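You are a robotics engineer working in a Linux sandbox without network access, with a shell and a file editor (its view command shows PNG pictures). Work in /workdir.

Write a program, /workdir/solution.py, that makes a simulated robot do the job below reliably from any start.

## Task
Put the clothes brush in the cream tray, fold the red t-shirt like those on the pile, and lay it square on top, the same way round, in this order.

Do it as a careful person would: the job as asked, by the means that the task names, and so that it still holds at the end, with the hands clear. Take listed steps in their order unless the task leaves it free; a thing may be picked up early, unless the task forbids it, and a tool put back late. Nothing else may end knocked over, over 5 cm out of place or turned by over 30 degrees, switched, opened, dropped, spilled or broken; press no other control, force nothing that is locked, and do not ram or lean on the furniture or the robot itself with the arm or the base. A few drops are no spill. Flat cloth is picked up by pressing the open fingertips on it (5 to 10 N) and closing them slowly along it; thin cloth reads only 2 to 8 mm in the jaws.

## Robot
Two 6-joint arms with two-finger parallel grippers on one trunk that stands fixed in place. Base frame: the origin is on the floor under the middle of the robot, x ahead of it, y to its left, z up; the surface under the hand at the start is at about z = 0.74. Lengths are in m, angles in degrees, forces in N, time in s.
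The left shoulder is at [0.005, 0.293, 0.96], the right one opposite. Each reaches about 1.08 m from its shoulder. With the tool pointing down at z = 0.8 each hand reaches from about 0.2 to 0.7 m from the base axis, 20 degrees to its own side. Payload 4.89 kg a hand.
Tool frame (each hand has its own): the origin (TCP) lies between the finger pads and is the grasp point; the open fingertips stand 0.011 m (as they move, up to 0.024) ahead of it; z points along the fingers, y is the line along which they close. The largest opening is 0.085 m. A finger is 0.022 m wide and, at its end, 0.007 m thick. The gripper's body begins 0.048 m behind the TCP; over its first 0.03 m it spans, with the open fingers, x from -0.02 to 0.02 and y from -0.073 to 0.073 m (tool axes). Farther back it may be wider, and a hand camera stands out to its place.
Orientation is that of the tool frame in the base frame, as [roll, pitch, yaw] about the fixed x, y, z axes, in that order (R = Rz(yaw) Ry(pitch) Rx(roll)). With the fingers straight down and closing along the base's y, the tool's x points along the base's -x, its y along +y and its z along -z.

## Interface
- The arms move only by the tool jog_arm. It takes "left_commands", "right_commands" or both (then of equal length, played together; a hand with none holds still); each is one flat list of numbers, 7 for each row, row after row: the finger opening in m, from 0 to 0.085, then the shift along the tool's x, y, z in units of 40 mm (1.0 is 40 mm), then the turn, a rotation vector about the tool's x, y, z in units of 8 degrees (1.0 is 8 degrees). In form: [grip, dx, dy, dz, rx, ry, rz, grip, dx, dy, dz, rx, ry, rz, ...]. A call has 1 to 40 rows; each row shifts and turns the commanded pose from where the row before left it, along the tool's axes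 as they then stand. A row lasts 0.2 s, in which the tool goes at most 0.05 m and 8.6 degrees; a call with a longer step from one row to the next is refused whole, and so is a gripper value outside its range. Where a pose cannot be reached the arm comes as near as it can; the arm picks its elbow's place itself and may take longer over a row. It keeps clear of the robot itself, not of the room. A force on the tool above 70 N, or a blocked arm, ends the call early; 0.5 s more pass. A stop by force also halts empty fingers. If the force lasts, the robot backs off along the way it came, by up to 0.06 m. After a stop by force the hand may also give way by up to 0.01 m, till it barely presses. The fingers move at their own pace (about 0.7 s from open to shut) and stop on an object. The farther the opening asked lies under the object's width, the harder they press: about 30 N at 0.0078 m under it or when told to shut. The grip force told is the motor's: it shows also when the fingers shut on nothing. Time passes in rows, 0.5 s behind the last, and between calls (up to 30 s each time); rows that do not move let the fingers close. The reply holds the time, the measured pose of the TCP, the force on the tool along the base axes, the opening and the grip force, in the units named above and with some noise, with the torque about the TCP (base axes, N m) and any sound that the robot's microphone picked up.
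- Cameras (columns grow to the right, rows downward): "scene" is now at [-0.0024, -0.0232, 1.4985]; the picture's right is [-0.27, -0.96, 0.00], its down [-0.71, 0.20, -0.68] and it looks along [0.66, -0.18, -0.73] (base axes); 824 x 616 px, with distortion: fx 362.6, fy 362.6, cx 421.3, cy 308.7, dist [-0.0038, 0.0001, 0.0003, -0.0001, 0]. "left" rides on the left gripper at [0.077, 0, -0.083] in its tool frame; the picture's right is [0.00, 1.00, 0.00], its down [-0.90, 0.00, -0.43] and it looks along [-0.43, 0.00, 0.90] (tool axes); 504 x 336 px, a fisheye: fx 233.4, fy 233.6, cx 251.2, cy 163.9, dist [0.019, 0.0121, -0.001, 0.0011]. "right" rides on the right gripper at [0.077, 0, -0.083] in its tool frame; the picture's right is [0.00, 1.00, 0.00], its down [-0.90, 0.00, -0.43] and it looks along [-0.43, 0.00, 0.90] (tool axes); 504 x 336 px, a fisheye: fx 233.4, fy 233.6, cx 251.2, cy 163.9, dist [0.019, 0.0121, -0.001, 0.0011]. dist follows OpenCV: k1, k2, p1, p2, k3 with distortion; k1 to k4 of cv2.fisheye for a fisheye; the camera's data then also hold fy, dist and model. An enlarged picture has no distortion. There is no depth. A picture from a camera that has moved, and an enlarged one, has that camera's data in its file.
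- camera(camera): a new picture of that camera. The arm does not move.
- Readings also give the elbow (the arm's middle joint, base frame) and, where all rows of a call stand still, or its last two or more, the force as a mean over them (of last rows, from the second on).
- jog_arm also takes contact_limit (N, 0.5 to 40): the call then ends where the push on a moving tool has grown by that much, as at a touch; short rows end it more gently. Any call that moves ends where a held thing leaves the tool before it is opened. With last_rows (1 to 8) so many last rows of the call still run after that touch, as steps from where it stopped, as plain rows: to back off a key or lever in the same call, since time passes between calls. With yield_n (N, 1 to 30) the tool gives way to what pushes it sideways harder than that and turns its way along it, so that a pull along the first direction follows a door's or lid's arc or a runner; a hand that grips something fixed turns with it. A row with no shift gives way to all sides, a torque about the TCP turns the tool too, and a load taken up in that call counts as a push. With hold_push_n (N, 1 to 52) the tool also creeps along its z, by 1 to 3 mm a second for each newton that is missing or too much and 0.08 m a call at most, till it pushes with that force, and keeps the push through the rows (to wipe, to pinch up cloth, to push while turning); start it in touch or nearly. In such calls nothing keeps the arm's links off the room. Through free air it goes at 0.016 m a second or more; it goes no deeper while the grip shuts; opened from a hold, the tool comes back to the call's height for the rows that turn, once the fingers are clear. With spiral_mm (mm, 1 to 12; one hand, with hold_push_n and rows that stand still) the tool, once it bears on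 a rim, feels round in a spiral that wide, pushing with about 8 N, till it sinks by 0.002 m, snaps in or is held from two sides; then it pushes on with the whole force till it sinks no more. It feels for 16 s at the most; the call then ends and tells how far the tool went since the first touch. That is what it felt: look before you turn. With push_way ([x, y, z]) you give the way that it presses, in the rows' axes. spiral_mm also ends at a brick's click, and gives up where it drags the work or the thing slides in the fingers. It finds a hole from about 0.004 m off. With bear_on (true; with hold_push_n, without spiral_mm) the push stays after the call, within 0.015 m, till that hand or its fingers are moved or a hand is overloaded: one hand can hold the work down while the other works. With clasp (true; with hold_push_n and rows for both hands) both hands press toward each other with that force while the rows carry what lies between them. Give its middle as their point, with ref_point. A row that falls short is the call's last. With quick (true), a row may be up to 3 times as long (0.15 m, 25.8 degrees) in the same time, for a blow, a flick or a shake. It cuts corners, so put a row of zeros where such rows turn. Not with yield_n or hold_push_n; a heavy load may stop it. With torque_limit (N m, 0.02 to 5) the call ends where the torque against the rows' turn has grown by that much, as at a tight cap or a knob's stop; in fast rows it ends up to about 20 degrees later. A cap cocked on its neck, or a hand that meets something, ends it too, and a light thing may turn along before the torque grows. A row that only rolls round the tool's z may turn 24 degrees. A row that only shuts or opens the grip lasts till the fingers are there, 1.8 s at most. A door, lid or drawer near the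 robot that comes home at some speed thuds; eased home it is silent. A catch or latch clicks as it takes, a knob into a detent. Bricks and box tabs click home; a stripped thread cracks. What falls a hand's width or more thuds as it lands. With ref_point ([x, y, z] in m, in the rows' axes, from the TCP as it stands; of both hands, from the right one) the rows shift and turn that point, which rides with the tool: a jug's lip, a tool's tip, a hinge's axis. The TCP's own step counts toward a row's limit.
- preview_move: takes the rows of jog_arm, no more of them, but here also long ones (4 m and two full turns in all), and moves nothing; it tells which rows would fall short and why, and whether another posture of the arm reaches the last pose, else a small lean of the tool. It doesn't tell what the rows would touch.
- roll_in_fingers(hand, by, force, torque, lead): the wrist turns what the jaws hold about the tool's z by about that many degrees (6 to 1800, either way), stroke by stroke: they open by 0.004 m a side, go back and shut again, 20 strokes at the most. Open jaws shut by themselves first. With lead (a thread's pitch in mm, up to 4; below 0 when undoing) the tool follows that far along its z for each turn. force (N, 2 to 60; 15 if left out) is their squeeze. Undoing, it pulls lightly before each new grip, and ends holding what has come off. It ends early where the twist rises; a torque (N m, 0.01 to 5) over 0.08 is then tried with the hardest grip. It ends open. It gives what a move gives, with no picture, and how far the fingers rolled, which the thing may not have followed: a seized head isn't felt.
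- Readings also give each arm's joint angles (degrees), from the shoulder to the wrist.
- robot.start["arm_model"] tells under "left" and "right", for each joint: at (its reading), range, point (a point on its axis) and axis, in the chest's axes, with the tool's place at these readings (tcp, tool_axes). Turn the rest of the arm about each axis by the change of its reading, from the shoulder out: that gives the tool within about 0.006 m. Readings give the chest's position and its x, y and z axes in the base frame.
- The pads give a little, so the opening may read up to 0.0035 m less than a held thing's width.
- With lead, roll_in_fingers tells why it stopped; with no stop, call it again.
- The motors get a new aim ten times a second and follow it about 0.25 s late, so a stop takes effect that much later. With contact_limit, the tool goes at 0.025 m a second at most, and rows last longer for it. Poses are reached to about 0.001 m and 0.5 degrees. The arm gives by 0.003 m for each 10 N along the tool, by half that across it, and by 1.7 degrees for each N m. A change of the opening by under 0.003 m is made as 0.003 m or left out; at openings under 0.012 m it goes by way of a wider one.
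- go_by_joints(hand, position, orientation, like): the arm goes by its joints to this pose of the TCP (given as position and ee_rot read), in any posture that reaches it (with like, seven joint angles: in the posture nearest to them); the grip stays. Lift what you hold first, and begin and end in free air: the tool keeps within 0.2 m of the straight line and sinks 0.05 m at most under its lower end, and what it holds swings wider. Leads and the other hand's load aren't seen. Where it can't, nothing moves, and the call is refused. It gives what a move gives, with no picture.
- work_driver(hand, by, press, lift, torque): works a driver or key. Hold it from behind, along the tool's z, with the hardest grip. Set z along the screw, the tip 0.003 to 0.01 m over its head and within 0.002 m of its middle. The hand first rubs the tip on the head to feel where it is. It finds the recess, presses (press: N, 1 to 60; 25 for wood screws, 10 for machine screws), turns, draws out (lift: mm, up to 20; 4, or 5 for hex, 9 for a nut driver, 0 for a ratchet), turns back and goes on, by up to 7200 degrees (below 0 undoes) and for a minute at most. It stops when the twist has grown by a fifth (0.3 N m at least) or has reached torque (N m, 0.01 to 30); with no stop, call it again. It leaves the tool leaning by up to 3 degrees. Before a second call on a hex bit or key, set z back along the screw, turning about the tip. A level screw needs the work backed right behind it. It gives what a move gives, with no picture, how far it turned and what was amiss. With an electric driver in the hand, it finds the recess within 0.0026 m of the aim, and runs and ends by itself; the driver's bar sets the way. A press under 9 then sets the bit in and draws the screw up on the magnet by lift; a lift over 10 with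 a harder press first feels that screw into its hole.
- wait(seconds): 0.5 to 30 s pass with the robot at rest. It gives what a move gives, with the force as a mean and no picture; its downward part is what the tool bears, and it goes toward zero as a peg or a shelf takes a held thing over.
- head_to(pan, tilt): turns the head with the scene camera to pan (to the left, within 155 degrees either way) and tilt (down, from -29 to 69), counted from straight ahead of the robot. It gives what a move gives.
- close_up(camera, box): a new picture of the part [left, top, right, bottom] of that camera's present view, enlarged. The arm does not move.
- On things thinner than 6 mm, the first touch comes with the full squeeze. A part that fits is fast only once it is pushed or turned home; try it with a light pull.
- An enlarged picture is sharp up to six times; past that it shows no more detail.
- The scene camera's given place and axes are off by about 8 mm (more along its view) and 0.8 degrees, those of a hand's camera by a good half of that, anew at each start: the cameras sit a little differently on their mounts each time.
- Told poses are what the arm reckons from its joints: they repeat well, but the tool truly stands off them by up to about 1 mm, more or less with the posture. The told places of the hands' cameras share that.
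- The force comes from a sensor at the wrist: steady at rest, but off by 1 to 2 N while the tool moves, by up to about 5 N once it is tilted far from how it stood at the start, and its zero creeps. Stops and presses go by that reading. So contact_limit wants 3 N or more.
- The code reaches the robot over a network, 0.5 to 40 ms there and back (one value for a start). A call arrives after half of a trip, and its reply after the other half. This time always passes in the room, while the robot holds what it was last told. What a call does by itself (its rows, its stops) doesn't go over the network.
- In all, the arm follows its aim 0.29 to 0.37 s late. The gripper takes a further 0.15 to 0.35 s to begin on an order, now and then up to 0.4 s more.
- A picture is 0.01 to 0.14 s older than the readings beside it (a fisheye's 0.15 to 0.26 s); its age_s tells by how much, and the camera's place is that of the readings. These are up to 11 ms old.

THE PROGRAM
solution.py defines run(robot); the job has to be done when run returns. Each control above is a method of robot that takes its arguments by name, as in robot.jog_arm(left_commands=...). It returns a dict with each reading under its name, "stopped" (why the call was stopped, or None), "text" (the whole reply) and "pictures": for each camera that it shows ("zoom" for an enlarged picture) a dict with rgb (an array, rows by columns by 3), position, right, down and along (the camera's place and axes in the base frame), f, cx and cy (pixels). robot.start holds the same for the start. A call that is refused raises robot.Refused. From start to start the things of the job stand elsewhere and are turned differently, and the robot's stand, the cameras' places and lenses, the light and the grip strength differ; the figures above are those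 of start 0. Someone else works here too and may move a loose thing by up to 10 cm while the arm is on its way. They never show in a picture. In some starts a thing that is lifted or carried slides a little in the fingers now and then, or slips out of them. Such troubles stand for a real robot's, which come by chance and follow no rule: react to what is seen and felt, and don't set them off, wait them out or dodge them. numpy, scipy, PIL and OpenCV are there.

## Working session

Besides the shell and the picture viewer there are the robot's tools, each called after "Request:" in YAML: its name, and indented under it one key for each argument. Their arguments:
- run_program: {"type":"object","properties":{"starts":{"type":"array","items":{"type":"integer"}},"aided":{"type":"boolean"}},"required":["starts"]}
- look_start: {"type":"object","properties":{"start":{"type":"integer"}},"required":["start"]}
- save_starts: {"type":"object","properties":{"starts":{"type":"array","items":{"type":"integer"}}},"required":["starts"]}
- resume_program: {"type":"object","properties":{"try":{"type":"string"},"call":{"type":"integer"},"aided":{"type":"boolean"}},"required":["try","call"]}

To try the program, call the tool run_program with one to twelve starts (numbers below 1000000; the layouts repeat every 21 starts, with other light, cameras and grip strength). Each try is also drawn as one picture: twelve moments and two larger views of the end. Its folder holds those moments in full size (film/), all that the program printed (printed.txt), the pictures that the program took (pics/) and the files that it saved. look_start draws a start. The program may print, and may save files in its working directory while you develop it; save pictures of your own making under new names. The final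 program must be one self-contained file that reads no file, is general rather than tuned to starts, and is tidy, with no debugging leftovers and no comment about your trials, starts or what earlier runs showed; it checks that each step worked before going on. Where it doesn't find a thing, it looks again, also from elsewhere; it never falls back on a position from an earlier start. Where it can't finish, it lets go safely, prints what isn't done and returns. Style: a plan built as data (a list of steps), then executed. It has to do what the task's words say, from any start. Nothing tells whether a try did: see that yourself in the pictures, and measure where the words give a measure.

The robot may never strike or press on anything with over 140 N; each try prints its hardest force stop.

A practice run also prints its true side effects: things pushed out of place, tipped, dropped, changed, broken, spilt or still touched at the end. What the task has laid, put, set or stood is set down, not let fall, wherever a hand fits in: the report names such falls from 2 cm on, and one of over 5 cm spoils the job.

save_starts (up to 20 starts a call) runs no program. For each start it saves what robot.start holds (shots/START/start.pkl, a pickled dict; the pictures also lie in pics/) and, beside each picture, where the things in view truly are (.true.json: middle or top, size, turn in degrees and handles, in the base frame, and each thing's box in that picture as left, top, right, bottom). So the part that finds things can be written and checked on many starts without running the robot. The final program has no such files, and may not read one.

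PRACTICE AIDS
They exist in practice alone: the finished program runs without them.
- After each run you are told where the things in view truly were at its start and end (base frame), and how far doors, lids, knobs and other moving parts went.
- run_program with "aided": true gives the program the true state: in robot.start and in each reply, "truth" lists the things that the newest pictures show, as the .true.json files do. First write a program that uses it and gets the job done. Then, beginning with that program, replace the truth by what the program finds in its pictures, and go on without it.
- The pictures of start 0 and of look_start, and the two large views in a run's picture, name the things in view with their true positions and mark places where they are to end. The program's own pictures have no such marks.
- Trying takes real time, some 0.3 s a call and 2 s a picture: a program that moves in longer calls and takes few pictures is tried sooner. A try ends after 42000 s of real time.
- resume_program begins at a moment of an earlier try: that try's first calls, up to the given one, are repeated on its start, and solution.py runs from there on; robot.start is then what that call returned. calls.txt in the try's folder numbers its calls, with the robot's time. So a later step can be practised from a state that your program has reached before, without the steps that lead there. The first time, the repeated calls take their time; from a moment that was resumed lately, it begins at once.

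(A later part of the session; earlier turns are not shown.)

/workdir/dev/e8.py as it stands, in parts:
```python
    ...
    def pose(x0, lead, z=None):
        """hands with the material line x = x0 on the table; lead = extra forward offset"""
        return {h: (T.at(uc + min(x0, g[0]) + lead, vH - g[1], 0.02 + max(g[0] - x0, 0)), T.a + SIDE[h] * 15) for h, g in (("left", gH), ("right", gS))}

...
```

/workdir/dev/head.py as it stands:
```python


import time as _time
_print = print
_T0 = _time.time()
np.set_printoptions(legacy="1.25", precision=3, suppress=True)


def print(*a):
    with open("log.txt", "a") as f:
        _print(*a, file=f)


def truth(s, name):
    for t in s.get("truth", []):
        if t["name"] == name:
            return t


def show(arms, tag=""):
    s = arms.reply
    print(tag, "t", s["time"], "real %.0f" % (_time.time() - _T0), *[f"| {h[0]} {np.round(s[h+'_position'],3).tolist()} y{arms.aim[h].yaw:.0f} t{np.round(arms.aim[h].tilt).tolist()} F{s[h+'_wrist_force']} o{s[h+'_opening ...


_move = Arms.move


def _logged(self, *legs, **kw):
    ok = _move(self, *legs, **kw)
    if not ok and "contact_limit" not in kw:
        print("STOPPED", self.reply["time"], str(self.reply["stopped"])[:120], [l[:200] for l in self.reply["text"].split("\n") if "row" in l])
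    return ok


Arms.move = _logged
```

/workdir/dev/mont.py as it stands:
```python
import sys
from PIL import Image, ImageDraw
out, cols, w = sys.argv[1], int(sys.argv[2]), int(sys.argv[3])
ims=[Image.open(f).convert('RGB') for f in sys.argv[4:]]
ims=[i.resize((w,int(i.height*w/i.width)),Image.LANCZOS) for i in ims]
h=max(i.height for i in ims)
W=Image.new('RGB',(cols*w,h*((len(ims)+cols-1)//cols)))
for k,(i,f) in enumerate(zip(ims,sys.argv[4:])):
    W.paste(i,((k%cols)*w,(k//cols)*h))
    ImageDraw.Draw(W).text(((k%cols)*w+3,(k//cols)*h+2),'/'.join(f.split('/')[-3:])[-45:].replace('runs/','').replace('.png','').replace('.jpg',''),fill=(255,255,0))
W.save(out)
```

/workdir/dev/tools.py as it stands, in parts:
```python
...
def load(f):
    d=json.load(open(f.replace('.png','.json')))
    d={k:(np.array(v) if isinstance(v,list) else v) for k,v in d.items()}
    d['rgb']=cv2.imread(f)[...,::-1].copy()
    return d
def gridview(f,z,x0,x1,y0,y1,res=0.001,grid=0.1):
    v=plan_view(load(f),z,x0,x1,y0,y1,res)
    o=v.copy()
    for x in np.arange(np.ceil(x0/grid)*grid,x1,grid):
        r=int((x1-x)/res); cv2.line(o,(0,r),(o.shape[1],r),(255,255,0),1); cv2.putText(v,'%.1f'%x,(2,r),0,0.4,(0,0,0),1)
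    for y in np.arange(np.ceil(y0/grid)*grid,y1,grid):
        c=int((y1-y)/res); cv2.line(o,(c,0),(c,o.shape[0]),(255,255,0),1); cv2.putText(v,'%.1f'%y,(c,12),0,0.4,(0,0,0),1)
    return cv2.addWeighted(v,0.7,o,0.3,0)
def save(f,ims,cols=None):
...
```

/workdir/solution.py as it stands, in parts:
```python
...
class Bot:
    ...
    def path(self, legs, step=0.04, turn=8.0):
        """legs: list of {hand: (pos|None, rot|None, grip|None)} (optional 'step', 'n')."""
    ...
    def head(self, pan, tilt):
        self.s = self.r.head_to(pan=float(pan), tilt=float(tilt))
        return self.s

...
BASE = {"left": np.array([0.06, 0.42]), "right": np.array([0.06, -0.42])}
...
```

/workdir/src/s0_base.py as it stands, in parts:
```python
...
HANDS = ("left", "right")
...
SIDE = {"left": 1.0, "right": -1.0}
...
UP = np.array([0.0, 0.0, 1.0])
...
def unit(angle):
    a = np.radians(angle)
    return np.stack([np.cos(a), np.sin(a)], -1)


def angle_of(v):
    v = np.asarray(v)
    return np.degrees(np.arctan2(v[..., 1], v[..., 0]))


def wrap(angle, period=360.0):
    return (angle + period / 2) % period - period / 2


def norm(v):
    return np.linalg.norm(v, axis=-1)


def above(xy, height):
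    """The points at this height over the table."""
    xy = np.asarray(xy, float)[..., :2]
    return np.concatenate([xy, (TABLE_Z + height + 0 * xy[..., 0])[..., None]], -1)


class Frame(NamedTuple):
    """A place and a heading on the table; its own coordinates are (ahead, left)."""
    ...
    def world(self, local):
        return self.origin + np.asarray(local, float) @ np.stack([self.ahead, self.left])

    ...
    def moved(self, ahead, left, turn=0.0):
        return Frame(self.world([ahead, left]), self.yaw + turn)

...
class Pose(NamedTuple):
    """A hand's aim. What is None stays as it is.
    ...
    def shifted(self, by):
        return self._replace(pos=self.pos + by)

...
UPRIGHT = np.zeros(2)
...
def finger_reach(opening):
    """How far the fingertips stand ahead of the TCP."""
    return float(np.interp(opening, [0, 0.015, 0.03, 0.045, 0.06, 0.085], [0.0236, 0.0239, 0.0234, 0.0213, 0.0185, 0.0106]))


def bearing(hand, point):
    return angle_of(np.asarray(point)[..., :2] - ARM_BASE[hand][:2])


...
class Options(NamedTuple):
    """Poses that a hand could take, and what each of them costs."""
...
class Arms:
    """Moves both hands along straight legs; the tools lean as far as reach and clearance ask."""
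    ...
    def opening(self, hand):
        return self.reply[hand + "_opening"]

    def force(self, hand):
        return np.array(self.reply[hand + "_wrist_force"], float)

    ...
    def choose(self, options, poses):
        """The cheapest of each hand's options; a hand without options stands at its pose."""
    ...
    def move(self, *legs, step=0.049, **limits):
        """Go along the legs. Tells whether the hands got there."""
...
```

```bash
cd /workdir && python3 dev/mont.py /tmp/m.png 4 460 runs/014_start19/pics/{095_zoom,096_zoom,101_zoom,102_zoom}.png runs/014_start19/pics/{147_right,148_zoom,152_zoom,094_scene}.png; cat runs/014_start19/pics/095_zoom.json
```

```text
{"position": [0.0099, 0.0169, 1.5107], "right": [0.174, -0.9847, 0.0], "down": [-0.6056, -0.107, -0.7886], "along": [0.7765, 0.1372, -0.615], "f": 1944.7, "cx": 863.0, "cy": -433.3, "age_s": 0.029}
```

View /tmp/m.png

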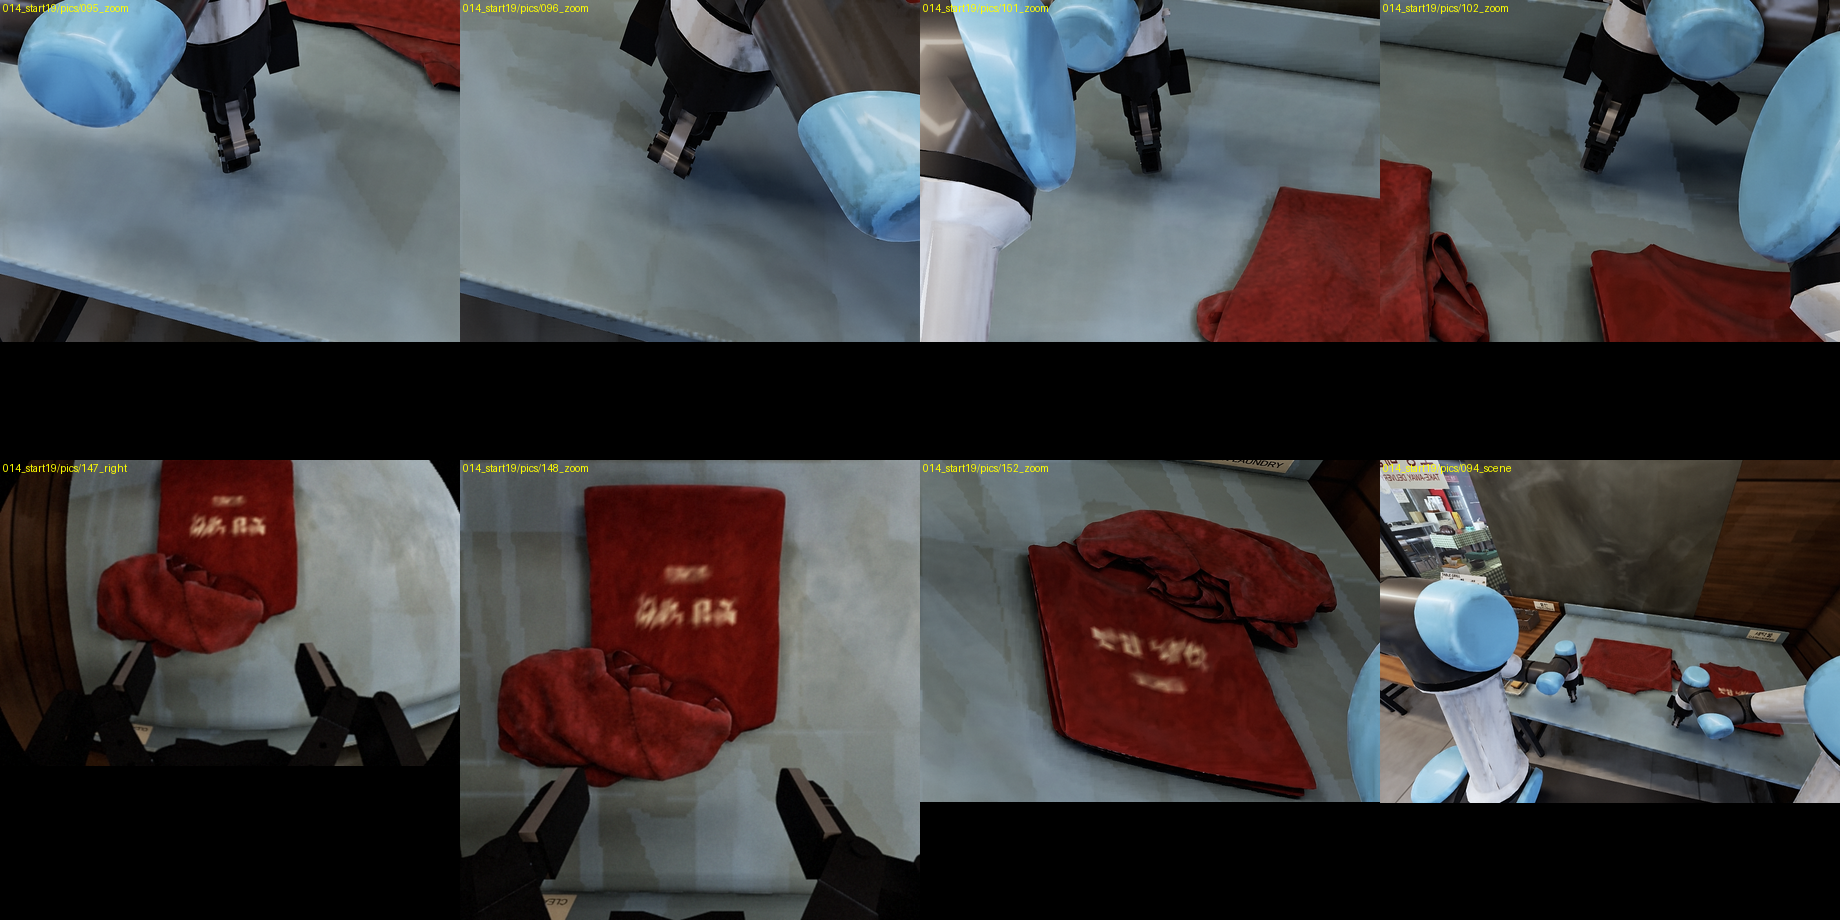

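```bash
cd /workdir && cat > src/s1_cloth.py <<'E'


# ---------------------------------------------------------------- handling cloth

def touching(pose, xy, height, opening):
    """The pose with its fingertips, open so wide, at this place and height over the table."""
    along = pose.along
    foot = above(xy, height) + 0.009 * norm(along[..., :2])[..., None] * UP
    return pose._replace(pos=foot - finger_reach(opening) * along, grip=opening)


def pinch_options(hand, xy, pleat, firmness):
    """Poses with both fingertips level; firmness is how much the pleat's heading matters."""
    yaw, lean = (a.ravel() for a in np.meshgrid(pleat + np.arange(-360.0, 361, 10), np.arange(-40.0, 41, 10)))
    poses = touching(Pose(None, yaw, lean[:, None] * unit(yaw)), xy, 0.004, 0.0)
    cost = firmness * abs(wrap(yaw - pleat, 180)) + 0.7 * abs(lean) + 0.1 * abs(yaw - bearing(hand, xy))
    return Options(poses.pos, yaw, poses.tilt, cost)


def pinch(arms, spots, opening=0.05, thickness=0.002, firmness=1.0):
    """Press the open fingertips on the cloth and shut them slowly. spots maps hands to (place, pleat heading)."""
    poses = arms.choose({h: pinch_options(h, *spots[h], firmness) for h in spots}, arms.aim)
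    height = {h: thickness - 0.002 for h in spots}

    def at(rise, gap, sway=0.0, **more):
        return dict({h: touching(poses[h], spots[h][0] + sway * unit(poses[h].yaw), height[h] + rise, gap) for h in spots}, **more)

    arms.move(at(0.09, opening), at(0.02, opening, exact=True))
    idle = {h: arms.force(h)[2] for h in spots}
    arms.move(at(0.006, opening, exact=True), at(0, opening, exact=True))
    for _ in range(6):
        missing = {h: 7.0 - arms.force(h)[2] + idle[h] for h in spots}
        if max(map(abs, missing.values())) < 2.8:
            break
        for hand in spots:
            height[hand] -= np.clip(0.0003 * missing[hand], -0.004, 0.003)
        arms.move(at(0, opening, exact=True))
    gaps = opening * np.array([0.75, 0.5, 0.25, 0, 0, 0, 0])
    for _ in range(3):
        # A row that sways a little keeps its usual length instead of waiting for the fingers.
        if arms.move(*(at(0.0001 * k, gap, 0.0012 * (1 - k % 2), exact=True) for k, gap in enumerate(gaps))):
            break
        gaps = gaps[-4:]
    print("pinch", {h: (round(poses[h].yaw), round(norm(poses[h].tilt)), "z %.4f" % height[h], round(7 - missing[h], 1), arms.opening(h), arms.reply[h + "_grasp_force"]) for h in spots}, arms.reply["time"])  # DEV


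def let_go(arms, hands=HANDS, opening=0.03):
    """Open a little and draw the fingers out backwards."""
    back = {h: arms.aim[h].shifted(-0.045 * arms.aim[h].along)._replace(grip=opening) for h in hands}
    arms.move(dict({h: Pose(grip=opening) for h in hands}, exact=True), dict(back, exact=True, step=0.025),
              {h: back[h].shifted(0.05 * UP) for h in hands})
E
cat > src/s2_camera.py <<'E'


# ---------------------------------------------------------------- pictures

def is_red(rgb):
    r, g, b = np.moveaxis(np.log(cv2.GaussianBlur(rgb.astype(np.float32), (0, 0), 0.7) + 4), 2, 0)
    return (r - g - 1.2 * np.maximum(g - b, 0) > 0.4) & (r > np.log(22))


class Picture:
    """A picture with its camera, whose told place is put right by a small turn and shift (mount)."""

    def __init__(self, data, mount=np.zeros(6)):
        self.data = data
        self.rgb = np.ascontiguousarray(data["rgb"])
        told = np.stack([data["right"], data["down"], data["along"]], 1)
        self.axes = told @ Rotation.from_rotvec(mount[:3]).as_matrix()
        self.position = np.asarray(data["position"]) + told @ mount[3:]

    def pixels(self, points):
        x, y, z = np.moveaxis((np.asarray(points, float) - self.position) @ self.axes, -1, 0)
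        a, b = x / np.maximum(z, 1e-3), y / np.maximum(z, 1e-3)
        d = self.data
        if d.get("dist") is not None:
            k1, k2, p1, p2, k3 = d["dist"]
            r2 = np.minimum(a * a + b * b, 4)
            radial = 1 + r2 * (k1 + r2 * (k2 + r2 * k3))
            a, b = a * radial + 2 * p1 * a * b + p2 * (r2 + 2 * a * a), b * radial + p1 * (r2 + 2 * b * b) + 2 * p2 * a * b
        return np.stack([d["cx"] + d["f"] * a, d["cy"] + d.get("fy", d["f"]) * b], -1)

    def sample(self, points, image=None):
        """The colours (or the values of an image of the same size) at a grid of points."""
        pixels = self.pixels(points).astype(np.float32)
        return cv2.remap(self.rgb if image is None else image, pixels[..., 0], pixels[..., 1], cv2.INTER_LINEAR)

    def cover(self, corners, height):
        """The pixels that a block with these corners, standing on the table, takes up."""
        outline = cv2.convexHull(self.pixels(np.vstack([above(corners, 0), above(corners, height)])).astype(np.int32))
        return cv2.fillPoly(np.zeros(self.rgb.shape[:2], np.uint8), [outline], 1) > 0


class Eyes:
    """The scene camera on the head."""

    def __init__(self, robot):
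        self.robot = robot
        self.mount = np.zeros(6)
        self.wide = Picture(robot.camera(camera="scene")["pictures"]["scene"])

    def turn_to(self, point):
        way = point - self.wide.position * UP
        self.robot.head_to(pan=float(angle_of(way)), tilt=float(np.degrees(np.arctan2(-way[2], norm(way[:2])))))
        return self.look()

    def look(self):
        self.wide = Picture(self.robot.camera(camera="scene")["pictures"]["scene"], self.mount)
        return self.wide

    def close_up(self, points):
        """An enlarged picture that holds all the points; the head turns if it has to."""
        size = np.array(self.wide.rgb.shape[1::-1])
        pixels = self.wide.pixels(points)
        if (pixels < 0).any() or (pixels > size).any():
            pixels = self.turn_to(np.mean(points, 0)).pixels(points)
        box = np.clip([pixels.min(0), pixels.max(0)], 0, size)
        return Picture(self.robot.close_up(camera="scene", box=[int(v) for v in box.ravel()])["pictures"]["zoom"], self.mount)


class Patch:
    """A square grid of places on the table."""

    def __init__(self, middle, half, cell):
        self.corner, self.cell = np.asarray(middle[:2]) - half, cell
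        ticks = np.arange(0, 2 * half, cell)
        self.xy = self.corner + np.stack(np.meshgrid(ticks, ticks, indexing="ij"), -1)

    def read(self, values, xy):
        index = np.moveaxis((np.asarray(xy) - self.corner) / self.cell, -1, 0)
        return ndimage.map_coordinates(values, index, order=1, mode="nearest")


def largest_blob(mask):
    labels, count = ndimage.label(mask)
    return labels == 1 + np.argmax(np.bincount(labels.ravel())[1:]) if count else mask > 0


class Silhouette:
    """The largest red shape round a place, seen from above as if it lay at this height."""

    def __init__(self, picture, middle, height=0.005, blind=None, half=0.6):
        self.patch = Patch(middle, half, 0.002)
        red = is_red(picture.rgb) if blind is None else is_red(picture.rgb) & ~blind
        mask = picture.sample(above(self.patch.xy, height), red.astype(np.float32)) > 0.5
        self.mask = ndimage.binary_fill_holes(largest_blob(ndimage.binary_opening(mask, np.ones((3, 3)))))
        self.points = self.patch.xy[self.mask]

    def extent(self, start, way, most=0.5):
        """How far the shape reaches from each start along the way."""
        lengths = np.arange(0, most, 0.001)
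        inside = self.patch.read(self.mask.astype(np.float32), np.asarray(start)[..., None, :] + lengths[:, None] * way) > 0.5
        return (inside * lengths).max(-1)
E
cat > dev/mk2.sh <<'E'
#!/bin/bash
# usage: dev/mk2.sh driver.py  -> solution.py = src/s0 + dev head + rest of src + driver
cd /workdir; cat src/s0_base.py dev/head.py src/s[1-9]_*.py "$@" > solution.py; python3 -m py_compile solution.py
E
chmod +x dev/mk2.sh
cat > dev/e14.py <<'E'


def tell(robot):
    t = truth(robot.camera(camera="scene"), "red t-shirt")
    print("    ", t and {k: t[k] for k in t if k in ("own_corners", "corners", "neck", "lies_open", "top_z")})


def park(arms, c):
    arms.move({h: arms.aim[h].shifted([0, SIDE[h] * 0.05, 0.06]) for h in HANDS},
              {"left": Pose([0.45, max(0.55, c[1] + 0.55), 1.05], 0, UPRIGHT), "right": Pose([0.4, min(-0.45, max(-0.8, c[1] - 0.5)), 1.1], 0, UPRIGHT)})


def fit_half(S, f):
    for _ in range(2):
        xs = np.linspace(-0.15, 0.15, 16)
        ys = 0.1 - S.extent(f.world([(0.1, x) for x in xs]), -f.ahead)
        k = np.polyfit(xs, ys, 1)
        f = f.moved(k[1], 0, -np.degrees(np.arctan(k[0])))
        w = [np.median(S.extent(f.world([(y, 0) for y in (0.03, 0.045, 0.06, 0.075)]), s * f.left)) for s in (1, -1)]
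        f = f.moved(0, (w[0] - w[1]) / 2)
    xs = np.arange(0.2, -0.201, -0.025)
    print("half", f, "width %.3f" % sum(w), "top", S.extent(f.world([(0, x) for x in xs]), f.ahead))
    return f


def run(robot):
    arms, eyes = Arms(robot), Eyes(robot)
    eyes.mount = np.array([0.0032, 0.0041, -0.0034, -0.0011, 0.0006, -0.0191])
    pile = Frame(np.array([0.608, -0.449]), -2.5)
    f = Frame(np.array([0.522, 0.07]), -1.5)
    pinch(arms, {h: (f.world([0.343, SIDE[h] * 0.212]), f.yaw) for h in HANDS}, thickness=0.004, opening=0.045)
    hold = lambda f, y, z, t=0: {h: Pose(f.at(y, SIDE[h] * 0.205, z), f.yaw, t * f.ahead) for h in HANDS}
    g = Frame(np.array([0.46, 0.06]), -2.0)
    arms.move(hold(f, 0.31, 0.1), hold(f, 0.2, 0.25), hold(f, 0.1, 0.38), hold(g, 0.44, 0.42), step=0.04)
    show(arms, "hang"); tell(robot)
    arms.move(hold(g, 0.28, 0.28, 10), hold(g, 0.12, 0.14, 25), hold(g, 0.02, 0.035, 38), step=0.035)
    let_go(arms)
    park(arms, g.origin); tell(robot)
    pic = eyes.close_up(above(g.moved(0.18, 0).box([0.55, 0.85]), 0))
    g = fit_half(Silhouette(pic, g.origin, blind=pic.cover(pile.box([0.372, 0.286], 0.03), 0.05)), g)
    ys = {"left": 0.03, "right": 0.275}
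    pinch(arms, {h: (g.world([ys[h], 0.143]), g.yaw) for h in HANDS}, thickness=0.004, firmness=2)
    p = pile.moved(-0.186, 0)
    hold = lambda f, a, z, t=0: {h: Pose(f.at(ys[h], a, z), f.yaw, -t * f.left) for h in HANDS}
    arms.move(hold(g, 0.14, 0.12), hold(g, 0.05, 0.3), hold(g, -0.08, 0.5), hold(g, -0.1, 0.59), step=0.04)
    show(arms, "hang3"); tell(robot)
    eyes.close_up([g.at(y, a, z) for y in (-0.05, 0.45) for a in (-0.3, 0.1) for z in (0, 0.6)])
    top = 0.039
    arms.move(hold(p, 0.2, 0.56), hold(p, -0.01, top + 0.39, 20), hold(p, -0.14, top + 0.33, 30), step=0.03)
    show(arms, "turn"); tell(robot)
    arms.move(hold(p, -0.12, top + 0.27, 30), hold(p, -0.05, top + 0.18, 30), step=0.025)
    show(arms, "back"); tell(robot)
    arms.move(hold(p, 0.02, top + 0.1, 35), hold(p, 0.08, top + 0.055, 45), hold(p, 0.143, top + 0.036, 50), step=0.025)
    show(arms, "laid"); tell(robot)
    let_go(arms, opening=0.025)
    arms.move({"left": Pose([0.45, 0.5, 1.05], 0, UPRIGHT), "right": Pose(pile.at(0.1, 0.1, 0.25))}, {"right": Pose(pile.at(0.05, 0, 0.36), pile.yaw, -20 * pile.ahead, 0.085)})
    robot.close_up(camera="right", box=[100, 10, 404, 260])
    arms.move({"right": Pose([0.4, -0.8, 1.15], 0, UPRIGHT)})
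    tell(robot)
    eyes.close_up(above(pile.box([0.372, 0.286], 0.08), 0.03))
    show(arms, "end")
E
dev/mk2.sh dev/e14.py
cat > dev/fake2.py <<'E'
"""Kinematics-only stand-in for catching errors before a slow run."""
import sys, os, pickle, json, runpy, time, numpy as np
from scipy.spatial.transform import Rotation as Rot
G={}
exec(''.join(open('/workdir/dev/lib%d.py'%i).read() for i in range(5)),G)
class Refused(Exception): pass
class Fake:
    Refused=Refused
    def __init__(s,i):
        s.start=pickle.load(open(f'/workdir/shots/{i}/start.pkl','rb'))
        T={}
        for c in ['scene','left','right']:
            for t in json.load(open(f'/workdir/shots/{i}/pics/000_{c}.true.json'))['things']: T[t['name']]=t
        s.start['truth']=list(T.values()); s.st=dict(s.start); s.t=0
    def log(s,*a):
        with open('log.txt','a') as f: print(*a,file=f)
    def jog_arm(s,contact_limit=None,**kw):
        st=dict(s.st); st['stopped']=None
        tr={h:[(np.array(st[h+'_position']),Rot.from_euler('xyz',st[h+'_ee_rot'],degrees=True))] for h in ('left','right')}
        for h in ('left','right'):
            c=kw.get(h+'_commands')
            if c is None: continue
            c=np.array(c).reshape(-1,7); assert 1<=len(c)<=40
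            if contact_limit and contact_limit<5: c=c[:max(1,len(c)//3)]; st['stopped']='the force on the tool changed'
            p=np.array(st[h+'_position']); R=Rot.from_euler('xyz',st[h+'_ee_rot'],degrees=True)
            for r in c:
                k=3 if kw.get('quick') else 1
                assert np.linalg.norm(r[1:4])*0.04<=0.05*k and np.linalg.norm(r[4:])*8<=8.6*k and 0<=r[0]<=0.085, r
                p=p+R.apply(r[1:4]*0.04); R=R*Rot.from_rotvec(np.radians(r[4:]*8))
                q=G['ik'](h,p,R); tr[h].append((p,R))
                if q is None or q[1]>0.812 or q[0][2]>160 or abs(q[0][5])>172: s.log('   !! reach',h,p.round(2),q)
            st[h+'_position']=p.tolist(); st[h+'_ee_rot']=R.as_euler('xyz',degrees=True).tolist(); st[h+'_opening']=max(0.005,round(float(r[0]),3)); n=len(c)
            tipz=(p+R.apply([0,0,G['tip'](r[0])]))[2]-0.009*np.hypot(*R.apply([0,0,1.])[:2])
            st[h+'_wrist_force']=[0,0,round(max(0,(0.7435-tipz)*3300),1)]
        gs=[]
        for k in range(1,n+1):
            B=[G['body'](h,*tr[h][min(k,len(tr[h])-1)]) for h in tr]
            if B[0] is not None and B[1] is not None: gs.append((G['gap'](*B),k))
        if gs and min(gs)[0]<0.01: s.log('   !! arms',np.round(min(gs),3),'t',s.t,[tr[h][min(min(gs)[1],len(tr[h])-1)][0].round(2) for h in tr])
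        s.t+=0.6+0.2*n; st['time']=round(s.t,1); s.st=st
        return st
    def camera(s,camera): return dict(s.start)
    def close_up(s,camera,box): return dict(s.start,pictures={'zoom':s.start['pictures'][camera]})
    def head_to(s,pan,tilt): s.t+=1.1; return s.st
    def wait(s,seconds): return s.st
if __name__=='__main__':
    os.chdir('/tmp')
    for i in sys.argv[1:]:
        open('log.txt','w').close()
        print('--- start',i)
        try: runpy.run_path('/workdir/solution.py')['run'](Fake(int(i)))
        finally: print(open('log.txt').read())
E
sed 's/^    g = fit_half.*$//' dev/e14.py > /tmp/e.py; dev/mk2.sh /tmp/e.py; python3 dev/fake2.py 19 | grep -v own_corners | cut -c1-260; dev/mk2.sh dev/e14.py
```

```text
--- start 19
pinch {'left': (-2, 0, 'z 0.0020', 5.0, 0.005, 0.0), 'right': (-2, 0, 'z 0.0020', 5.0, 0.005, 0.0)} 5.6
hang t 10.4 real 0 | l [0.907, 0.25, 1.16] y-2 t[24.0, -8.0] F[0, 0, 0] o0.005 g0.0 | r [0.893, -0.16, 1.16] y-2 t[24.0, 16.0] F[0, 0, 0] o0.005 g0.0
pinch {'left': (-2, 10, 'z 0.0020', 5.0, 0.005, 0.0), 'right': (-2, 10, 'z 0.0020', 5.0, 0.005, 0.0)} 26.0
hang3 t 30.2 real 0 | l [0.486, -0.041, 1.33] y-2 t[8.0, -8.0] F[0, 0, 0] o0.005 g0.0 | r [0.731, -0.05, 1.33] y-2 t[24.0, 24.0] F[0, 0, 0] o0.005 g0.0
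turn t 35.0 real 0 | l [0.446, -0.582, 1.109] y-2 t[23.0, -70.0] F[0, 0, 0] o0.005 g0.0 | r [0.691, -0.593, 1.109] y-2 t[-1.0, -30.0] F[0, 0, 0] o0.005 g0.0
back t 37.2 real 0 | l [0.45, -0.492, 0.959] y-2 t[7.0, -38.0] F[0, 0, 0] o0.005 g0.0 | r [0.695, -0.503, 0.959] y-2 t[-1.0, -30.0] F[0, 0, 0] o0.005 g0.0
laid t 40.0 real 1 | l [0.458, -0.299, 0.815] y-2 t[-2.0, -50.0] F[0, 0, 0] o0.005 g0.0 | r [0.703, -0.31, 0.815] y-2 t[-2.0, -50.0] F[0, 0, 0] o0.005 g0.0
end t 49.2 real 1 | l [0.45, 0.5, 1.05] y0 t[0.0, 0.0] F[0, 0, 0] o0.025 g0.0 | r [0.4, -0.8, 1.15] y0 t[0.0, 0.0] F[0, 0, 0] o0.085 g0.0
```

Request:
resume_program:
  try: "013_start19"
  call: 68
  aided: true

```text
start 19: the program ran to its end; ended at 208 s after 32 calls; force stops 0; side effects: staff tray was pushed out of place; picture: runs/018_start19/film.png
truly, at the start (base frame, m): clothes brush middle [0.57, -0.381, 0.794], turned -82.0 degrees; staff tray top [0.502, 0.41, 0.744], turned -94.0 degrees; red t-shirt middle [0.559, 0.029, 0.781], its own corners (two of the hem, then the upper outer ends) [[0.417, 0.024, 0.742], [0.553, 0.047, 0.741], [0.505, -0.073, 0.743], [0.467, 0.08, 0.741]], the middle of its top edge [0.694, 0.069, 0.749], 13% lying open; folded red t-shirt middle [0.608, -0.449, 0.769], turned -93.0 degrees; cream tray middle [0.502, 0.41, 0.751], turned -94.0 degrees; folded red t-shirt middle [0.625, -0.458, 0.749], turned -95.0 degrees
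truly, at the end (base frame, m): clothes brush middle [0.51, 0.578, 0.759], turned -95.0 degrees; staff tray top [0.512, 0.58, 0.744], turned -94.0 degrees; red t-shirt middle [0.581, -0.448, 0.794], its own corners (two of the hem, then the upper outer ends) [[0.659, -0.419, 0.789], [0.615, -0.464, 0.785], [0.635, -0.364, 0.78], [0.703, -0.487, 0.785]], the middle of its top edge [0.783, -0.475, 0.788], 29% lying open; cream tray middle [0.512, 0.58, 0.751], turned -94.0 degrees
```

```bash
cd /workdir && cut -c1-330 runs/018_start19/log.txt; ls runs/018_start19/pics/*.png; python3 dev/mont.py /tmp/m.png 4 480 runs/018_start19/pics/*.png
```

```text
pinch {'left': (-2, 0, 'z 0.0024', 8.8, 0.0042, 22.5), 'right': (-2, 0, 'z 0.0009', 4.7, 0.0046, 11.0)} 158.5
hang t 163.5 real 98 | l [0.908, 0.25, 1.157] y-2 t[24.0, -8.0] F[-0.8, 0.2, -1.0] o0.0042 g23.3 | r [0.891, -0.16, 1.162] y-2 t[24.0, 16.0] F[1.2, -0.2, -1.9] o0.0042 g23.0
     {'corners': [[1.001, 0.3, 0.886], [0.873, 0.262, 0.891], [0.836, -0.154, 0.905], [0.98, -0.188, 0.906]], 'top_z': 1.153, 'own_corners': [[0.876, 0.259, 0.866], [0.83, -0.144, 0.866], [0.967, -0.168, 0.894], [0.948, 0.287, 0.879]], 'lies_open': 0.15, 'neck': [0.95, 0.033, 0.776]}
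     {'corners': [[0.758, 0.335, 0.752], [0.462, 0.286, 0.753], [0.452, -0.174, 0.75], [0.7, -0.246, 0.745]], 'top_z': 0.77, 'own_corners': [[0.7, 0.265, 0.742], [0.661, -0.145, 0.741], [0.67, -0.205, 0.741], [0.73, 0.292, 0.741]], 'lies_open': 0.55, 'neck': [0.835, 0.034, 0.742]}
half Frame(origin=array([0.446, 0.062]), yaw=-1.7767158175098061) width 0.469 top [0.35  0.363 0.37  0.38  0.389 0.398 0.398 0.39  0.384 0.381 0.384 0.389
 0.391 0.372 0.361 0.348 0.336]
pinch {'left': (-2, 0, 'z 0.0045', 6.9, 0.0053, 13.3), 'right': (-2, 0, 'z -0.0005', 4.9, 0.0057, 8.3)} 182.2
hang3 t 187.3 real 276 | l [0.476, -0.04, 1.326] y-2 t[8.0, -8.0] F[-0.4, 0.2, -1.1] o0.0046 g22.8 | r [0.716, -0.047, 1.332] y-2 t[24.0, 16.0] F[-0.3, -0.8, -1.4] o0.0049 g22.7
     {'corners': [[0.857, -0.049, 1.102], [0.471, 0.008, 1.249], [0.475, -0.116, 0.954], [0.857, -0.049, 1.102]], 'top_z': 1.336, 'own_corners': [[0.694, -0.029, 1.215], [0.66, 0.003, 0.945], [0.704, -0.041, 0.826], [0.722, -0.009, 1.141]], 'lies_open': 0.1, 'neck': [0.811, -0.072, 1.165]}
turn t 192.2 real 338 | l [0.45, -0.583, 1.102] y-2 t[23.0, -70.0] F[-0.2, 0.4, -3.3] o0.0042 g22.9 | r [0.693, -0.592, 1.11] y-2 t[-1.0, -30.0] F[0.2, 0.8, 0.3] o0.0049 g22.7
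     {'corners': [[0.617, -0.348, 0.781], [0.427, -0.605, 1.083], [0.447, -0.63, 1.049], [0.797, -0.611, 0.859]], 'top_z': 1.114, 'own_corners': [[0.653, -0.591, 0.996], [0.61, -0.468, 0.801], [0.635, -0.365, 0.783], [0.677, -0.562, 0.922]], 'lies_open': 0.2, 'neck': [0.766, -0.625, 0.931]}
back t 194.5 real 370 | l [0.453, -0.491, 0.953] y-2 t[7.0, -38.0] F[0.2, 0.1, -1.5] o0.0042 g22.4 | r [0.696, -0.502, 0.96] y-2 t[-1.0, -30.0] F[-0.2, -0.2, 0.2] o0.0049 g22.7
     {'corners': [[0.616, -0.348, 0.781], [0.45, -0.463, 0.874], [0.434, -0.63, 0.803], [0.78, -0.619, 0.762]], 'top_z': 0.958, 'own_corners': [[0.659, -0.538, 0.848], [0.614, -0.473, 0.8], [0.634, -0.365, 0.783], [0.688, -0.522, 0.784]], 'lies_open': 0.21, 'neck': [0.751, -0.537, 0.781]}
laid t 198.2 real 424 | l [0.46, -0.298, 0.81] y-2 t[-2.0, -50.0] F[0.2, -0.9, -2.5] o0.0042 g22.2 | r [0.702, -0.31, 0.817] y-2 t[-2.0, -50.0] F[0.1, 0.2, 0.6] o0.0049 g22.6
     {'corners': [[0.78, -0.335, 0.787], [0.428, -0.313, 0.802], [0.44, -0.57, 0.811], [0.778, -0.586, 0.787]], 'top_z': 0.846, 'own_corners': [[0.66, -0.418, 0.789], [0.615, -0.464, 0.785], [0.635, -0.364, 0.78], [0.703, -0.487, 0.785]], 'lies_open': 0.29, 'neck': [0.783, -0.475, 0.787]}
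     {'corners': [[0.78, -0.335, 0.786], [0.426, -0.317, 0.804], [0.44, -0.571, 0.809], [0.778, -0.587, 0.786]], 'top_z': 0.845, 'own_corners': [[0.659, -0.419, 0.789], [0.615, -0.464, 0.785], [0.635, -0.364, 0.78], [0.703, -0.487, 0.785]], 'lies_open': 0.29, 'neck': [0.783, -0.475, 0.788]}
end t 208.4 real 459 | l [0.45, 0.5, 1.05] y0 t[0.0, 0.0] F[-0.1, 0.4, -0.2] o0.0247 g0.0 | r [0.403, -0.801, 1.151] y0 t[0.0, 0.0] F[0.5, 0.3, 0.5] o0.0847 g0.2
runs/018_start19/pics/091_zoom.png
runs/018_start19/pics/092_scene.png
runs/018_start19/pics/099_scene.png
runs/018_start19/pics/104_scene.png
runs/018_start19/pics/105_zoom.png
runs/018_start19/pics/113_scene.png
runs/018_start19/pics/114_zoom.png
runs/018_start19/pics/116_scene.png
runs/018_start19/pics/118_scene.png
runs/018_start19/pics/120_scene.png
runs/018_start19/pics/123_zoom.png
runs/018_start19/pics/125_scene.png
runs/018_start19/pics/126_zoom.png
```

View /tmp/m.png

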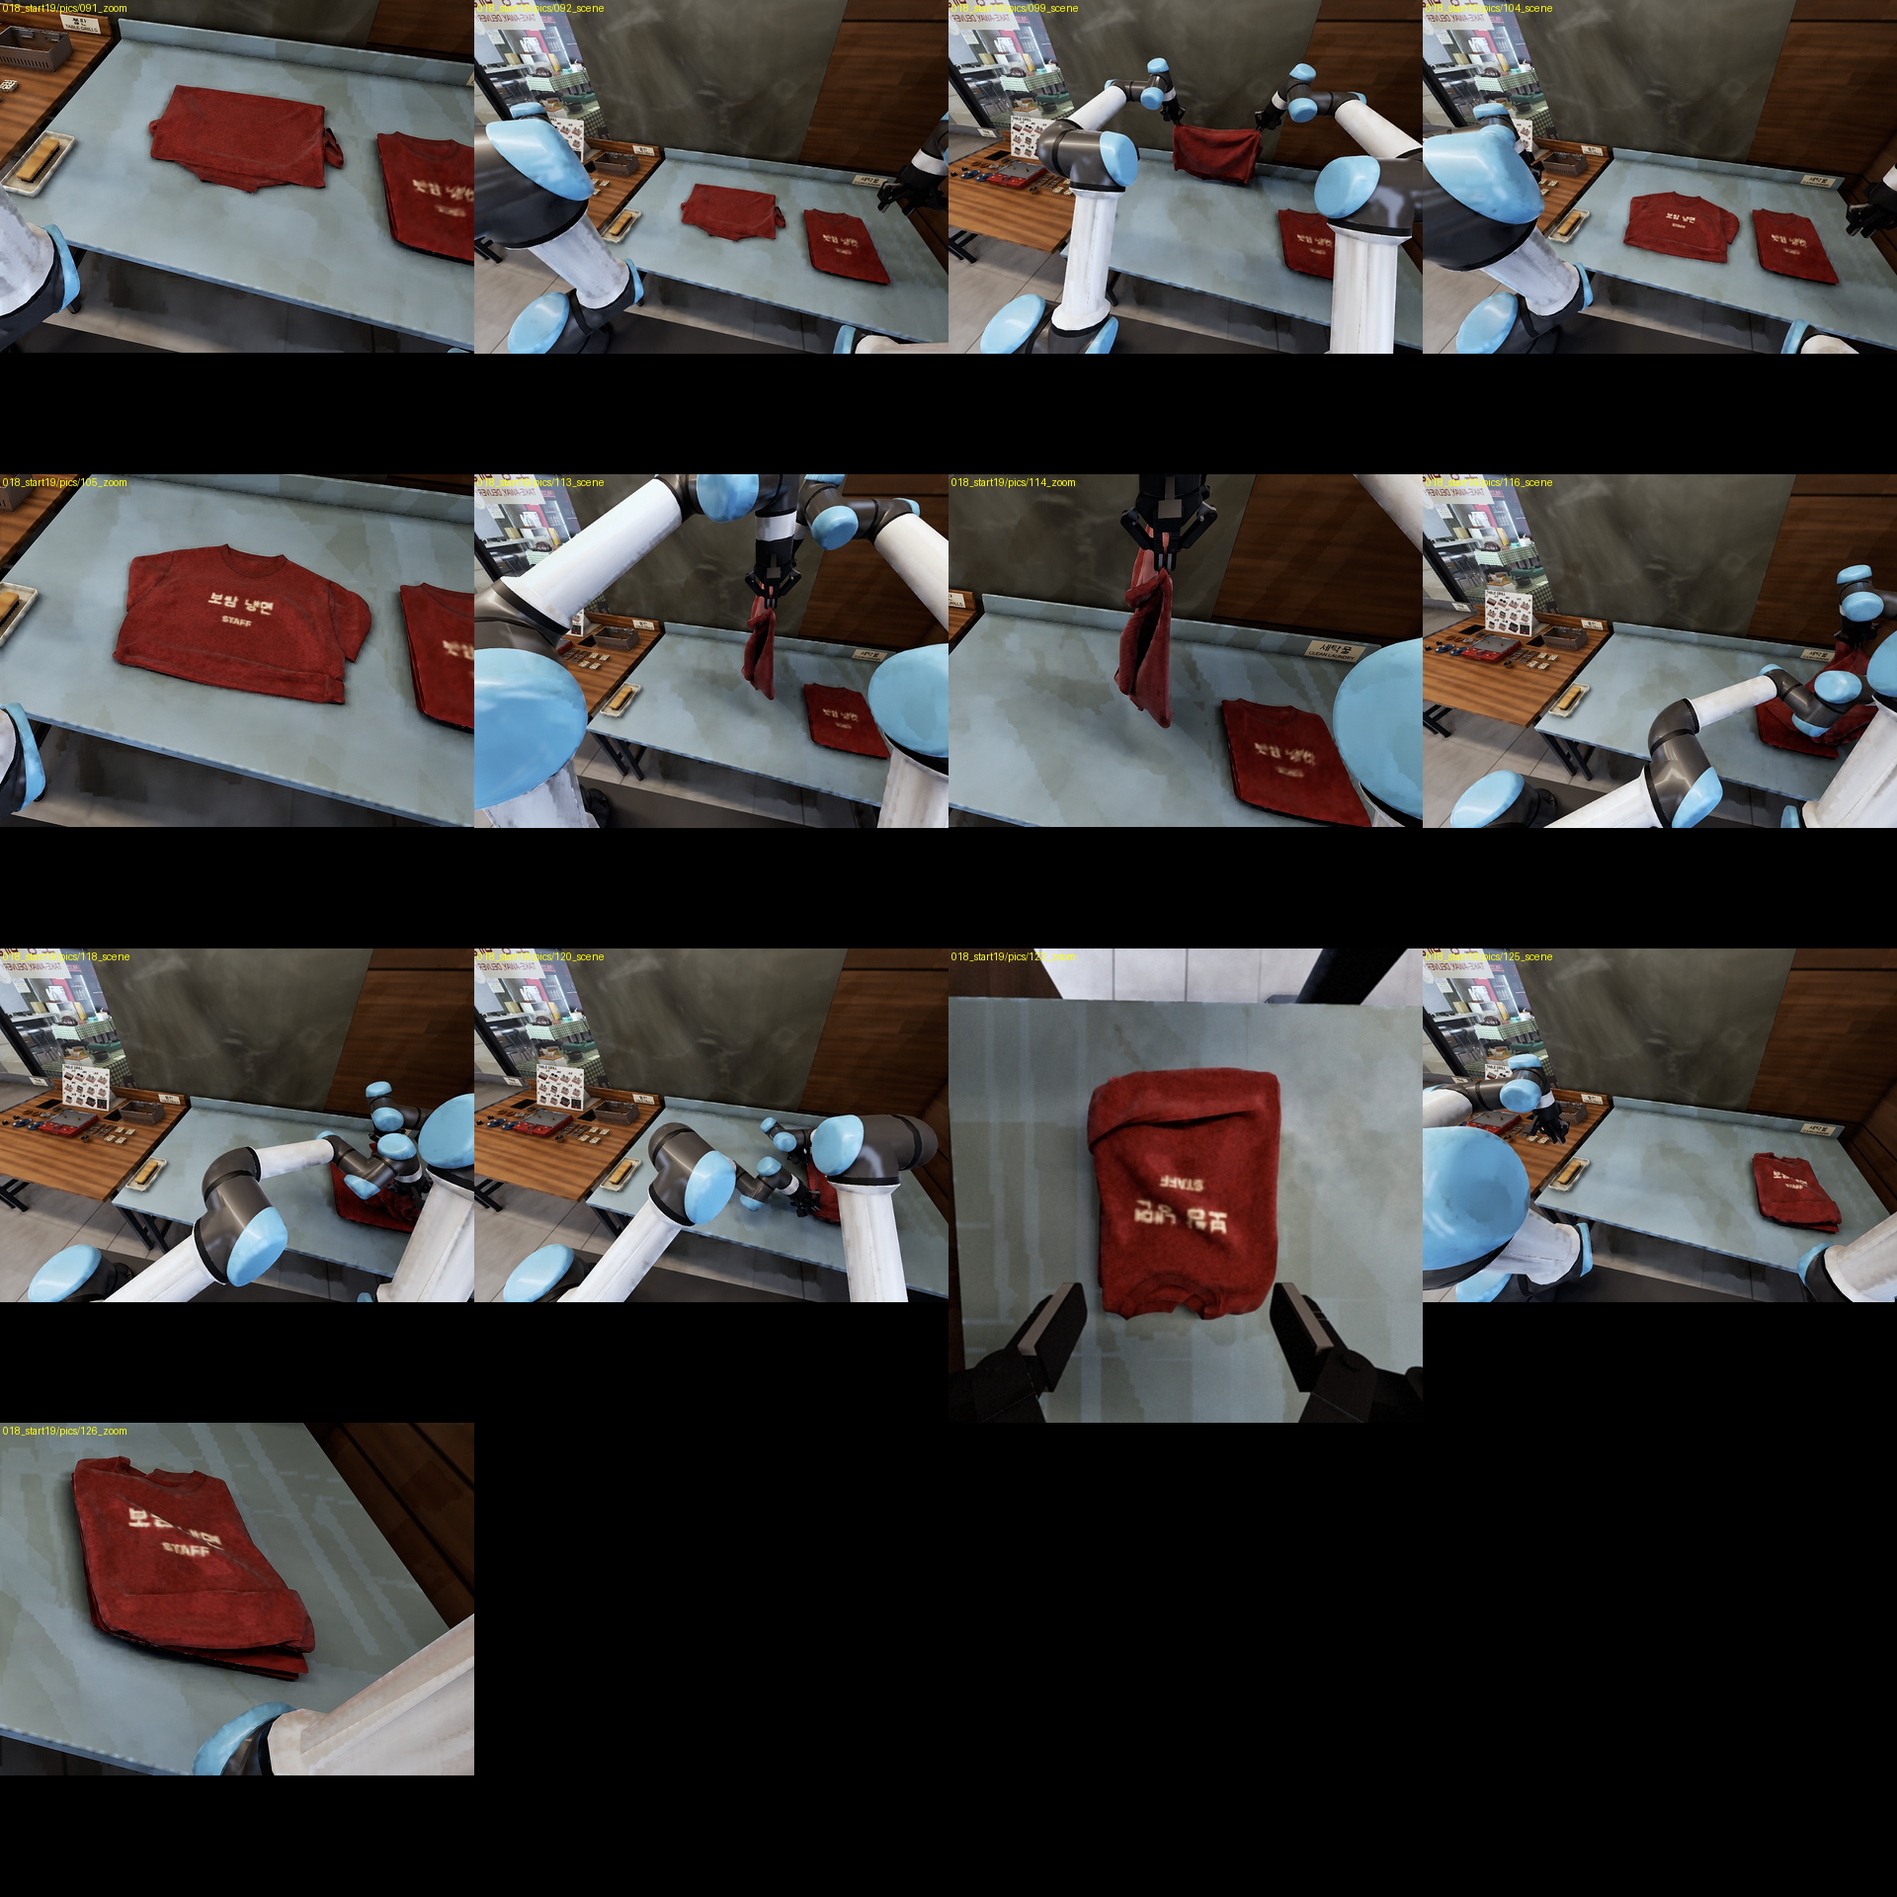

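```bash
cd /workdir && mkdir -p data/018 && cp runs/018_start19/pics/*zoom* data/018/
python3 - <<'E'
import sys; sys.path.insert(0,'/workdir/dev')
from tools import *
d='/workdir/runs/018_start19/pics/'
save('/tmp/m.png',[gridview(d+'105_zoom.png',0.746,0.38,0.9,-0.3,0.4),gridview(d+'123_zoom.png',0.795,0.36,0.88,-0.67,-0.23),gridview(d+'126_zoom.png',0.795,0.36,0.88,-0.67,-0.23)])
E
```

```text
(no output)
```

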